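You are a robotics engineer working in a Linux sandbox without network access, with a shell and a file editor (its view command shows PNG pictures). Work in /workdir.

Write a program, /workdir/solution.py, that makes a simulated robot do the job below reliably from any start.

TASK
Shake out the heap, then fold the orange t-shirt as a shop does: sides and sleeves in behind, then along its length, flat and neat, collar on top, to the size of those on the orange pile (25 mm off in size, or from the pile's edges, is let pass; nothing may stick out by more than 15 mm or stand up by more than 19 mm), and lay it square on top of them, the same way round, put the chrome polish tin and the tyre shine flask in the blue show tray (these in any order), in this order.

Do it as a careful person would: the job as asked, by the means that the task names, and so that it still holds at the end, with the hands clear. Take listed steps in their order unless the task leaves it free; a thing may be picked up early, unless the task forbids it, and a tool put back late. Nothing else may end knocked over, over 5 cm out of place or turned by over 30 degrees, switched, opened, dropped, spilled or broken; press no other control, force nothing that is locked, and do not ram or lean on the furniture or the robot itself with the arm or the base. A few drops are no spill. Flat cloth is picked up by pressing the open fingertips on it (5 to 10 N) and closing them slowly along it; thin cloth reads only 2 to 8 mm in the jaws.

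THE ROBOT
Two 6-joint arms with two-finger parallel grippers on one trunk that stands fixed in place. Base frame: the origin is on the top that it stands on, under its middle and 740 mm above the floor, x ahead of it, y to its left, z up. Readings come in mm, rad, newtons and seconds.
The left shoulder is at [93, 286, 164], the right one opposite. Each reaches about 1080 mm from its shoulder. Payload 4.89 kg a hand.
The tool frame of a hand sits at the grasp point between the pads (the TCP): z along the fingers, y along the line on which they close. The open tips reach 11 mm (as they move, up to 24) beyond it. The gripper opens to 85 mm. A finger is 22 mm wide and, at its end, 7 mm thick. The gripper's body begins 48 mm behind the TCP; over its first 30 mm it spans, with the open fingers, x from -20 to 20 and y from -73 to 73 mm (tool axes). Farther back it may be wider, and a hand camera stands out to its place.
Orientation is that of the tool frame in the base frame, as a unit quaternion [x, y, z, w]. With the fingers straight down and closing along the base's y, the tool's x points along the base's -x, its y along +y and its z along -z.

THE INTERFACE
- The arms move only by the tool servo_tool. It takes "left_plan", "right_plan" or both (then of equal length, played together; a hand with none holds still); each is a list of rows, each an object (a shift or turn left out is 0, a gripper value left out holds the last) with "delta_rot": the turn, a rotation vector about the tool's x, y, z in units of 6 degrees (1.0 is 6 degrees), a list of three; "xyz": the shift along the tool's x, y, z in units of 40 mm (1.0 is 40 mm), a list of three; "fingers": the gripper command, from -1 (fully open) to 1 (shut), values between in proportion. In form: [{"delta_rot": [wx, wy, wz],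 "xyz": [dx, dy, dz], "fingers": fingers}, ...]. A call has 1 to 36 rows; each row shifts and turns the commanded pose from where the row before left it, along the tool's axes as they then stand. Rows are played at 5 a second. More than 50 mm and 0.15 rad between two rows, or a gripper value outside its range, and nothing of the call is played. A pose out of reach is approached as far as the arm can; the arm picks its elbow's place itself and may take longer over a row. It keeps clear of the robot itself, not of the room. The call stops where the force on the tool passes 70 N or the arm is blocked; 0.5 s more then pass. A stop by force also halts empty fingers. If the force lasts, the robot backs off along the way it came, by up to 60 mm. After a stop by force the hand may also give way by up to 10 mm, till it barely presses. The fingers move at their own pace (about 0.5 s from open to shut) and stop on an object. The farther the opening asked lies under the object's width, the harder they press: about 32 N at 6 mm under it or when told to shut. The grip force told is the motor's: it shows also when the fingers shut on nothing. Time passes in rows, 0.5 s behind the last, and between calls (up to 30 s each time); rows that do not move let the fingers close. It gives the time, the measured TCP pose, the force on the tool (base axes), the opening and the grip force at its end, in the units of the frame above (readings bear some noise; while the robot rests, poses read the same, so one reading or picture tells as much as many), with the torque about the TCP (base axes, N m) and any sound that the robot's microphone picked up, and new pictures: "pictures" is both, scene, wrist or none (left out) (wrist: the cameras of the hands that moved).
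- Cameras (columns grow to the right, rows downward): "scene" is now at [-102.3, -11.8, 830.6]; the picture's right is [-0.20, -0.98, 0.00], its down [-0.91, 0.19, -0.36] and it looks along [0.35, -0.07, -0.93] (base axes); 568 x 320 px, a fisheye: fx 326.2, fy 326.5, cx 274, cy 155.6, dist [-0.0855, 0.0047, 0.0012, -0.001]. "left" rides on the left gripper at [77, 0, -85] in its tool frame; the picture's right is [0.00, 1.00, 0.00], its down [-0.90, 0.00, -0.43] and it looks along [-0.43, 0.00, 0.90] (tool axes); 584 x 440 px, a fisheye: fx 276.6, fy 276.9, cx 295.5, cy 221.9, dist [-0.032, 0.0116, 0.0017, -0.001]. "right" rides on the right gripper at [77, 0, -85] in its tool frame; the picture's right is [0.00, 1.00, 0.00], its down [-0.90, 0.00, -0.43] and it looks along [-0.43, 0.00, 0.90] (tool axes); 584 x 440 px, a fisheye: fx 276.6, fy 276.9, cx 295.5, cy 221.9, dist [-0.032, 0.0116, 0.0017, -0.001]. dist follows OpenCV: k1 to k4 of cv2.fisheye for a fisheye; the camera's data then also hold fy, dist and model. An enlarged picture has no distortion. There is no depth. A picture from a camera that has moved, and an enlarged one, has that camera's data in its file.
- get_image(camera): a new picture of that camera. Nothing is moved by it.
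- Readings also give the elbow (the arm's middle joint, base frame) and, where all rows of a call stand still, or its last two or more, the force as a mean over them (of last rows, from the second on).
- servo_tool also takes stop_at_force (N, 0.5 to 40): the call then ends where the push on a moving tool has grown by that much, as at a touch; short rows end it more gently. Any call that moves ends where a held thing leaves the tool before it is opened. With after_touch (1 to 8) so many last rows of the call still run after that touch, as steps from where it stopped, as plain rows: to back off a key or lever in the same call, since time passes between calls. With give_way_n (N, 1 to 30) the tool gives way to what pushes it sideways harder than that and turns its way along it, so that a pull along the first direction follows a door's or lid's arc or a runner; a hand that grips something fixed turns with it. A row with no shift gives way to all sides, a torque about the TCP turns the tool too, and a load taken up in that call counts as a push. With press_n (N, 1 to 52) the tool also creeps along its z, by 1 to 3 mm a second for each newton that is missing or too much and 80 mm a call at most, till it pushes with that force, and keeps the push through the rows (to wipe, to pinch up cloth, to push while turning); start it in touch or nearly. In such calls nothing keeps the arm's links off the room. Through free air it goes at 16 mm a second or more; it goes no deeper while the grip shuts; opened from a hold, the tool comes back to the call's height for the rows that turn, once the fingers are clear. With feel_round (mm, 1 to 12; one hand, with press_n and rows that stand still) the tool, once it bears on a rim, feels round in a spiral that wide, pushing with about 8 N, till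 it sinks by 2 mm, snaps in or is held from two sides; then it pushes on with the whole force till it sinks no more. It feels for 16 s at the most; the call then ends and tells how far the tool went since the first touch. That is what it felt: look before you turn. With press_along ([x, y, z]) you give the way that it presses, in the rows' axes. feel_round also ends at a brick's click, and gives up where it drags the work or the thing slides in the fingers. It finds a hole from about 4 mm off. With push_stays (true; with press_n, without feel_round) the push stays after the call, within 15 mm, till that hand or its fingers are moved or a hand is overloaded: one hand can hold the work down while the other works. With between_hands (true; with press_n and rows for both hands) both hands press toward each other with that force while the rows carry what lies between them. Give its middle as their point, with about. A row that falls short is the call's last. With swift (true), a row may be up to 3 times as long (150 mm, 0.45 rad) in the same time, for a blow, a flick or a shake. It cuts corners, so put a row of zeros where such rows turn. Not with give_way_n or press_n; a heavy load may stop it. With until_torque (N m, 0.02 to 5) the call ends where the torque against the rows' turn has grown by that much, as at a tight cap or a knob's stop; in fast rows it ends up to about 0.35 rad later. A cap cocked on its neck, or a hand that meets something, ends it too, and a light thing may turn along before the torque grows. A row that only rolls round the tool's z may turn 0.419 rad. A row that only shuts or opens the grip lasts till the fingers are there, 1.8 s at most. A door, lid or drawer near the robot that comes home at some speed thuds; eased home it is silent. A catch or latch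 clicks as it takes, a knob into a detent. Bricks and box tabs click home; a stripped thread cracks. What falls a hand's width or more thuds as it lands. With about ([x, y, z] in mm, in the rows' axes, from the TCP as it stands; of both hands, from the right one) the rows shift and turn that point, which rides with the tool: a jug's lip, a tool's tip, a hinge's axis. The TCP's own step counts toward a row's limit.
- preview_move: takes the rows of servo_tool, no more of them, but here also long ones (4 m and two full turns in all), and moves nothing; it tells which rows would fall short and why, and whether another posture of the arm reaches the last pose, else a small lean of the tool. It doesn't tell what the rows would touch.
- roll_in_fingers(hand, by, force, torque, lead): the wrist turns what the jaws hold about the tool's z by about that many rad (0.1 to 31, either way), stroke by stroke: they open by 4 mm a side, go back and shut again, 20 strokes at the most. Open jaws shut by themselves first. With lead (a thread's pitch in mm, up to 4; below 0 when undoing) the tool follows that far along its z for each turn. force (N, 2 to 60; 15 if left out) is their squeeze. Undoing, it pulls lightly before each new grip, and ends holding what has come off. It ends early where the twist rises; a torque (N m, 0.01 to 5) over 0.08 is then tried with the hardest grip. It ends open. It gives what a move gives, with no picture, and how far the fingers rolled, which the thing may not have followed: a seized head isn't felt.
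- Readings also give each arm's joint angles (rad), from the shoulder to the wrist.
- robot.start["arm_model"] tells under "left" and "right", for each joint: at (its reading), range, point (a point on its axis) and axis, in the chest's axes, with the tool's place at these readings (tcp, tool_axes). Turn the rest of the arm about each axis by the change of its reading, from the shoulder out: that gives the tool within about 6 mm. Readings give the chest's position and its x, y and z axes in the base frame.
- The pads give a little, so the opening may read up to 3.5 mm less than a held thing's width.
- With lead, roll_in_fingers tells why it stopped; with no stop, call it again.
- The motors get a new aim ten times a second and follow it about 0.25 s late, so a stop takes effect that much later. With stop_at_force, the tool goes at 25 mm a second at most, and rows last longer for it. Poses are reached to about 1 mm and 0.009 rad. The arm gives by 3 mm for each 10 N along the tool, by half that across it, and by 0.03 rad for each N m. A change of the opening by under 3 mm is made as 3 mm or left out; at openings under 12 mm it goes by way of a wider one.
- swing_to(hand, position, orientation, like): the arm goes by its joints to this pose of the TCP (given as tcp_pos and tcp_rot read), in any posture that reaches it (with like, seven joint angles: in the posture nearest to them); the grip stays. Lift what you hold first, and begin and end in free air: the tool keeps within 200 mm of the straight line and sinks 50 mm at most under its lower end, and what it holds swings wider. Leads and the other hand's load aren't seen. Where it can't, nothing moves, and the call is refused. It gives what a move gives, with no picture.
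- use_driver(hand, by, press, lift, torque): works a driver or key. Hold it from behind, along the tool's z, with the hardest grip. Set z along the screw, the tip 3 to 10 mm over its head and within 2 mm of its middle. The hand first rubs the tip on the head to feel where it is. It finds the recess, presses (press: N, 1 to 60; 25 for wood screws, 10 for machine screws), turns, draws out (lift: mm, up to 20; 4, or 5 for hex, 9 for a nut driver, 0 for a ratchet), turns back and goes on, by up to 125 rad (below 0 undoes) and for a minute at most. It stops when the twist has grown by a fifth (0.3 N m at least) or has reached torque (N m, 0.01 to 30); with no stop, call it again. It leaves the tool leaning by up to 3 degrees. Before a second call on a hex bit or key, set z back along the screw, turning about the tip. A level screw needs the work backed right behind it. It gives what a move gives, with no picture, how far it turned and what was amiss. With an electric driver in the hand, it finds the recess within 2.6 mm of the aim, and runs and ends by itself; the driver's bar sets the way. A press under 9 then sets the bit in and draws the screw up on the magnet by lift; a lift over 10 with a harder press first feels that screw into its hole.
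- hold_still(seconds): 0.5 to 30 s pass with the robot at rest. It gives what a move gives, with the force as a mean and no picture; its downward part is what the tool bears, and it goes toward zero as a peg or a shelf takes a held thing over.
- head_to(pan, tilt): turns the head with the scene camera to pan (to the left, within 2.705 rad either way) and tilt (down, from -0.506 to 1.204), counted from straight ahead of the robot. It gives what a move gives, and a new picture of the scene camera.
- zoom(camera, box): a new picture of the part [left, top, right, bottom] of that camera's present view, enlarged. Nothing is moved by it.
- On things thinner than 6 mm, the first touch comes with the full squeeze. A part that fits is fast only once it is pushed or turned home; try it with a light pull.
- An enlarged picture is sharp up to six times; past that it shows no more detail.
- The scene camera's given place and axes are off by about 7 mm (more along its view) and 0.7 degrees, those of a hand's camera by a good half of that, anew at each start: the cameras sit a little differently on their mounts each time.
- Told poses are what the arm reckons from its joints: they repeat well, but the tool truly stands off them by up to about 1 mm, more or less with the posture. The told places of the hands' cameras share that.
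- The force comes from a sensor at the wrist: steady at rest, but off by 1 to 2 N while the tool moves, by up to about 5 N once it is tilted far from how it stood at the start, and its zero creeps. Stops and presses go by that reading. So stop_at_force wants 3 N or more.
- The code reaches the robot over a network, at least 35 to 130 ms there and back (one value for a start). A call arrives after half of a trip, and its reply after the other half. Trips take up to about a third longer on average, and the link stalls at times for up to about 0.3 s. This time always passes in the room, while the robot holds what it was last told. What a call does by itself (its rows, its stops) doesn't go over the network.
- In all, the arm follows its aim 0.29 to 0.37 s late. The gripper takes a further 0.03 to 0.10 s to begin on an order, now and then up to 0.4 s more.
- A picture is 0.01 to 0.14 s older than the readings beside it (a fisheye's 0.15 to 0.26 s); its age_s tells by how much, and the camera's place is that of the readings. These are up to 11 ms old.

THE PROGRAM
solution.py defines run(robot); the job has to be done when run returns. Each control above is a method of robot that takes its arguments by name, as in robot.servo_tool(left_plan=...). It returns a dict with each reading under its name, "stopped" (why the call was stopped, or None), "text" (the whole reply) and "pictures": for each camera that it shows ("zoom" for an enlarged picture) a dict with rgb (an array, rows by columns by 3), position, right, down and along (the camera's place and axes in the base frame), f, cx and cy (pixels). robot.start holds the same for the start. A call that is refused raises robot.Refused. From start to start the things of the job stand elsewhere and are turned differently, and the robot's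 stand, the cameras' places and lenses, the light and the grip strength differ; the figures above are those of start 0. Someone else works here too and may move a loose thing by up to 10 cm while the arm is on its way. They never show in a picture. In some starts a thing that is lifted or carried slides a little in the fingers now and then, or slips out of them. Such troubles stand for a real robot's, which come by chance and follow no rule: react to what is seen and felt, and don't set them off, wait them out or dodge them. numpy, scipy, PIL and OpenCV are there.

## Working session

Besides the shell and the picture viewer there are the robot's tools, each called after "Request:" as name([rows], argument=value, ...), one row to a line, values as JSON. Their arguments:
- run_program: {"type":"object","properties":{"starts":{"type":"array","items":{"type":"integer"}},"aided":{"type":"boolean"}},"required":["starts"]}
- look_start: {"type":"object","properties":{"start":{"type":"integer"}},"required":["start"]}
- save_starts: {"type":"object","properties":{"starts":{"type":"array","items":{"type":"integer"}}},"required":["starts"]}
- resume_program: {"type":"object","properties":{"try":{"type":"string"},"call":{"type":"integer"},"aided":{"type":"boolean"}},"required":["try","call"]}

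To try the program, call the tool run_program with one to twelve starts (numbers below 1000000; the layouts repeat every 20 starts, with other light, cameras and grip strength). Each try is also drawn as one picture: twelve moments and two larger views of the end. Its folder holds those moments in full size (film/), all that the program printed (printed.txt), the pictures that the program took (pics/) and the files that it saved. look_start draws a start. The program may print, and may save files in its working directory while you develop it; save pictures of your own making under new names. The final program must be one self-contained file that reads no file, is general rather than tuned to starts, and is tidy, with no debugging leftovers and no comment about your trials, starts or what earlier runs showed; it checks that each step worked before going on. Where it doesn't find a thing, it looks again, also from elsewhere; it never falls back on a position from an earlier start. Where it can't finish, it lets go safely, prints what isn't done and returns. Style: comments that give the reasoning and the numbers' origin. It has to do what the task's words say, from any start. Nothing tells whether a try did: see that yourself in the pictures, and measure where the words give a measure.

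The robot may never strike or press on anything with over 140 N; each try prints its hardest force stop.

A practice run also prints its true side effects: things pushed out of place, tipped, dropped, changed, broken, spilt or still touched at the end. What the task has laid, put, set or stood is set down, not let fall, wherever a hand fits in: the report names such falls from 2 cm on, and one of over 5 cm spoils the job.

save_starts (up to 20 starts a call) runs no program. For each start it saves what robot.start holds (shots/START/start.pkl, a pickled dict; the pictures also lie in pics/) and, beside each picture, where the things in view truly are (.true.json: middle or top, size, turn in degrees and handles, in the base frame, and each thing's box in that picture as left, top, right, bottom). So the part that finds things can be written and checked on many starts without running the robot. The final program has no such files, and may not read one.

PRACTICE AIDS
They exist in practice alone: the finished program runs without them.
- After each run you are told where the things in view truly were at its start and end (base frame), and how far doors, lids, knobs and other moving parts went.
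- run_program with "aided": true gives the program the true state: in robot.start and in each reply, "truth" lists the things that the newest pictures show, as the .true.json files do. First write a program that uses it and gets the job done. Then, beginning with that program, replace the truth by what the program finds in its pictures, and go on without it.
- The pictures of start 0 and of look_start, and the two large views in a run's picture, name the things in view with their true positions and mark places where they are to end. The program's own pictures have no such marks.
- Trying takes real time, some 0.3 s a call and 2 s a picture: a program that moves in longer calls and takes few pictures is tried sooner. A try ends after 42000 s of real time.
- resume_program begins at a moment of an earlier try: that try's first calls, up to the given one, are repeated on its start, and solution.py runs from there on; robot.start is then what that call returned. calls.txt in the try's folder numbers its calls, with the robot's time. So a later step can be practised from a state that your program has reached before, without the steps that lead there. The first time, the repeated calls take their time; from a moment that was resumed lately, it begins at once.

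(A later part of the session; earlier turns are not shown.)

Request:
run_program(starts=[33,34,35,39,26,37], aided=true)

```text
start 33: the program ran to its end; ended at 283 s after 152 calls; force stops 0; side effects: meet pile was pushed out of place; picture: runs/017_start33/film.png
truly, at the start (base frame, mm): orange t-shirt middle [590.0, 262.0, 44.0], its own corners (two of the hem, then the upper outer ends) [[518.0, 323.0, 4.0], [611.0, 268.0, 2.0], [444.0, 230.0, 12.0], [583.0, 353.0, 1.0]], the middle of its top edge [645.0, 162.0, 5.0], 12% lying open; chrome polish tin middle [337.0, -89.0, 28.0], turned -129.0 degrees; meet tray top [246.0, 53.0, 4.0], turned 21.0 degrees; tyre shine flask middle [407.0, -146.0, 62.0], turned -129.0 degrees; polish board middle [372.0, -117.0, 5.0], turned -129.0 degrees; blue show tray middle [246.0, 53.0, 15.0], turned 21.0 degrees
truly, at the end (base frame, mm): orange t-shirt middle [574.0, 492.0, 50.0], its own corners (two of the hem, then the upper outer ends) [[422.0, 463.0, 46.0], [439.0, 561.0, 50.0], [519.0, 443.0, 47.0], [580.0, 535.0, 54.0]], the middle of its top edge [414.0, 561.0, 41.0], 28% lying open; chrome polish tin middle [337.0, -89.0, 28.0], turned -129.0 degrees; meet tray top [246.0, 53.0, 4.0], turned 21.0 degrees; tyre shine flask middle [407.0, -146.0, 62.0], turned -129.0 degrees; polish board middle [372.0, -117.0, 5.0], turned -129.0 degrees
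['shake_out', 'lay_face_down', 'fold_side', 'fold_hem', 'turn_packet', 'turn_packet', 'stack', 'a move was stopped: stopped in row 4 (left hand): ', 'CRASH']

start 34: the program ran to its end; ended at 271 s after 152 calls; force stops 0; side effects: meet pile was pushed out of place; picture: runs/017_start34/film.png
truly, at the start (base frame, mm): orange t-shirt middle [590.0, 262.0, 44.0], its own corners (two of the hem, then the upper outer ends) [[518.0, 323.0, 4.0], [611.0, 268.0, 2.0], [444.0, 230.0, 12.0], [583.0, 353.0, 1.0]], the middle of its top edge [645.0, 162.0, 5.0], 12% lying open; chrome polish tin middle [437.0, -135.0, 28.0], turned 145.0 degrees; meet tray top [250.0, 8.0, 4.0], turned 70.0 degrees; tyre shine flask middle [386.0, -208.0, 62.0], turned 145.0 degrees; polish board middle [412.0, -172.0, 5.0], turned 145.0 degrees
truly, at the end (base frame, mm): orange t-shirt middle [609.0, 500.0, 49.0], its own corners (two of the hem, then the upper outer ends) [[484.0, 534.0, 45.0], [518.0, 614.0, 49.0], [558.0, 501.0, 47.0], [608.0, 526.0, 49.0]], the middle of its top edge [457.0, 580.0, 41.0], 30% lying open; chrome polish tin middle [437.0, -135.0, 28.0], turned 145.0 degrees; meet tray top [250.0, 8.0, 4.0], turned 70.0 degrees; tyre shine flask middle [386.0, -208.0, 62.0], turned 145.0 degrees; polish board middle [412.0, -172.0, 5.0], turned 145.0 degrees
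['shake_out', 'lay_face_down', 'fold_side', 'fold_hem', 'turn_packet', 'turn_packet', 'stack', 'a move was stopped: stopped in row 4 (left hand): ', 'CRASH']

start 35: the program ran to its end; ended at 234 s after 123 calls; force stops 0; side effects: meet pile was pushed out of place; picture: runs/017_start35/film.png
truly, at the start (base frame, mm): orange t-shirt middle [570.0, 218.0, 44.0], its own corners (two of the hem, then the upper outer ends) [[642.0, 158.0, 4.0], [549.0, 213.0, 2.0], [715.0, 250.0, 12.0], [576.0, 128.0, 1.0]], the middle of its top edge [515.0, 318.0, 5.0], 12% lying open; chrome polish tin middle [397.0, -198.0, 28.0], turned 29.0 degrees; meet tray top [246.0, 84.0, 4.0], turned 29.0 degrees; tyre shine flask middle [353.0, -120.0, 62.0], turned 29.0 degrees; polish board middle [375.0, -159.0, 5.0], turned 29.0 degrees; folded orange t-shirt middle [676.0, 681.0, 29.0], turned 52.0 degrees; folded orange t-shirt middle [684.0, 683.0, 10.0], turned 49.0 degrees
truly, at the end (base frame, mm): orange t-shirt middle [604.0, 490.0, 53.0], its own corners (two of the hem, then the upper outer ends) [[481.0, 518.0, 48.0], [544.0, 605.0, 49.0], [543.0, 448.0, 48.0], [596.0, 536.0, 66.0]], the middle of its top edge [466.0, 593.0, 41.0], 26% lying open; chrome polish tin middle [397.0, -198.0, 28.0], turned 29.0 degrees; meet tray top [246.0, 84.0, 4.0], turned 29.0 degrees; tyre shine flask middle [353.0, -120.0, 62.0], turned 29.0 degrees; polish board middle [375.0, -159.0, 5.0], turned 29.0 degrees
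['shake_out', 'lay_face_down', 'fold_side', 'fold_hem', 'turn_packet', 'turn_packet', 'stack', 'a move was stopped: stopped in row 4 (left hand): ', 'CRASH']

start 39: the program ran to its end; ended at 237 s after 140 calls; force stops 0; side effects: meet pile was pushed out of place; picture: runs/017_start39/film.png
truly, at the start (base frame, mm): orange t-shirt middle [590.0, 262.0, 44.0], its own corners (two of the hem, then the upper outer ends) [[518.0, 323.0, 4.0], [611.0, 268.0, 2.0], [444.0, 230.0, 12.0], [583.0, 353.0, 1.0]], the middle of its top edge [645.0, 162.0, 5.0], 12% lying open; chrome polish tin middle [409.0, -158.0, 28.0], turned 49.0 degrees; meet tray top [247.0, 30.0, 4.0], turned 33.0 degrees; tyre shine flask middle [341.0, -99.0, 62.0], turned 49.0 degrees; polish board middle [375.0, -128.0, 5.0], turned 49.0 degrees; blue show tray middle [247.0, 30.0, 15.0], turned 33.0 degrees
truly, at the end (base frame, mm): orange t-shirt middle [566.0, 482.0, 50.0], its own corners (two of the hem, then the upper outer ends) [[429.0, 489.0, 54.0], [449.0, 558.0, 52.0], [521.0, 444.0, 46.0], [561.0, 519.0, 51.0]], the middle of its top edge [409.0, 526.0, 44.0], 28% lying open; chrome polish tin middle [409.0, -158.0, 28.0], turned 49.0 degrees; meet tray top [247.0, 30.0, 4.0], turned 33.0 degrees; tyre shine flask middle [341.0, -99.0, 62.0], turned 49.0 degrees; polish board middle [375.0, -128.0, 5.0], turned 49.0 degrees
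['shake_out', 'lay_face_down', 'fold_side', 'fold_hem', 'turn_packet', 'turn_packet', 'stack', 'a move was stopped: stopped in row 4 (left hand): ', 'CRASH']

start 26: the program ran to its end; ended at 238 s after 141 calls; force stops 0; side effects: meet pile was pushed out of place; picture: runs/017_start26/film.png
truly, at the start (base frame, mm): orange t-shirt middle [570.0, 218.0, 44.0], its own corners (two of the hem, then the upper outer ends) [[642.0, 158.0, 4.0], [549.0, 213.0, 2.0], [715.0, 250.0, 12.0], [576.0, 128.0, 1.0]], the middle of its top edge [515.0, 318.0, 5.0], 12% lying open; chrome polish tin middle [407.0, -196.0, 28.0], turned 41.0 degrees; meet tray top [224.0, 68.0, 4.0], turned 18.0 degrees; tyre shine flask middle [348.0, -128.0, 62.0], turned 41.0 degrees; polish board middle [378.0, -162.0, 5.0], turned 41.0 degrees
truly, at the end (base frame, mm): orange t-shirt middle [602.0, 495.0, 53.0], its own corners (two of the hem, then the upper outer ends) [[456.0, 467.0, 46.0], [523.0, 604.0, 50.0], [536.0, 493.0, 44.0], [619.0, 515.0, 57.0]], the middle of its top edge [450.0, 547.0, 44.0], 27% lying open; chrome polish tin middle [407.0, -196.0, 28.0], turned 41.0 degrees; meet tray top [224.0, 68.0, 4.0], turned 18.0 degrees; tyre shine flask middle [348.0, -128.0, 62.0], turned 41.0 degrees; polish board middle [378.0, -162.0, 5.0], turned 41.0 degrees
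['shake_out', 'lay_face_down', 'fold_side', 'fold_hem', 'turn_packet', 'turn_packet', 'stack', 'a move was stopped: stopped in row 4 (left hand): ', 'CRASH']

start 37: the program ran to its end; ended at 262 s after 160 calls; force stops 0; side effects: meet pile was pushed out of place; picture: runs/017_start37/film.png
truly, at the start (base frame, mm): orange t-shirt middle [519.0, 192.0, 44.0], its own corners (two of the hem, then the upper outer ends) [[447.0, 252.0, 4.0], [540.0, 197.0, 2.0], [374.0, 159.0, 12.0], [513.0, 282.0, 1.0]], the middle of its top edge [574.0, 92.0, 5.0], 12% lying open; chrome polish tin middle [410.0, -127.0, 28.0], turned 136.0 degrees; meet tray top [188.0, -66.0, 4.0], turned 77.0 degrees; tyre shine flask middle [348.0, -193.0, 62.0], turned 136.0 degrees
truly, at the end (base frame, mm): orange t-shirt middle [560.0, 461.0, 52.0], its own corners (two of the hem, then the upper outer ends) [[419.0, 456.0, 54.0], [437.0, 550.0, 49.0], [542.0, 413.0, 44.0], [568.0, 494.0, 64.0]], the middle of its top edge [410.0, 556.0, 45.0], 26% lying open; chrome polish tin middle [410.0, -127.0, 28.0], turned 136.0 degrees; meet tray top [188.0, -66.0, 4.0], turned 77.0 degrees; tyre shine flask middle [348.0, -193.0, 62.0], turned 136.0 degrees; polish board middle [379.0, -160.0, 5.0], turned 136.0 degrees
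['shake_out', 'lay_face_down', 'fold_side', 'fold_hem', 'fold_hem', 'turn_packet', 'turn_packet', 'stack', 'a move was stopped: stopped in row 4 (left hand): ', 'CRASH']
```

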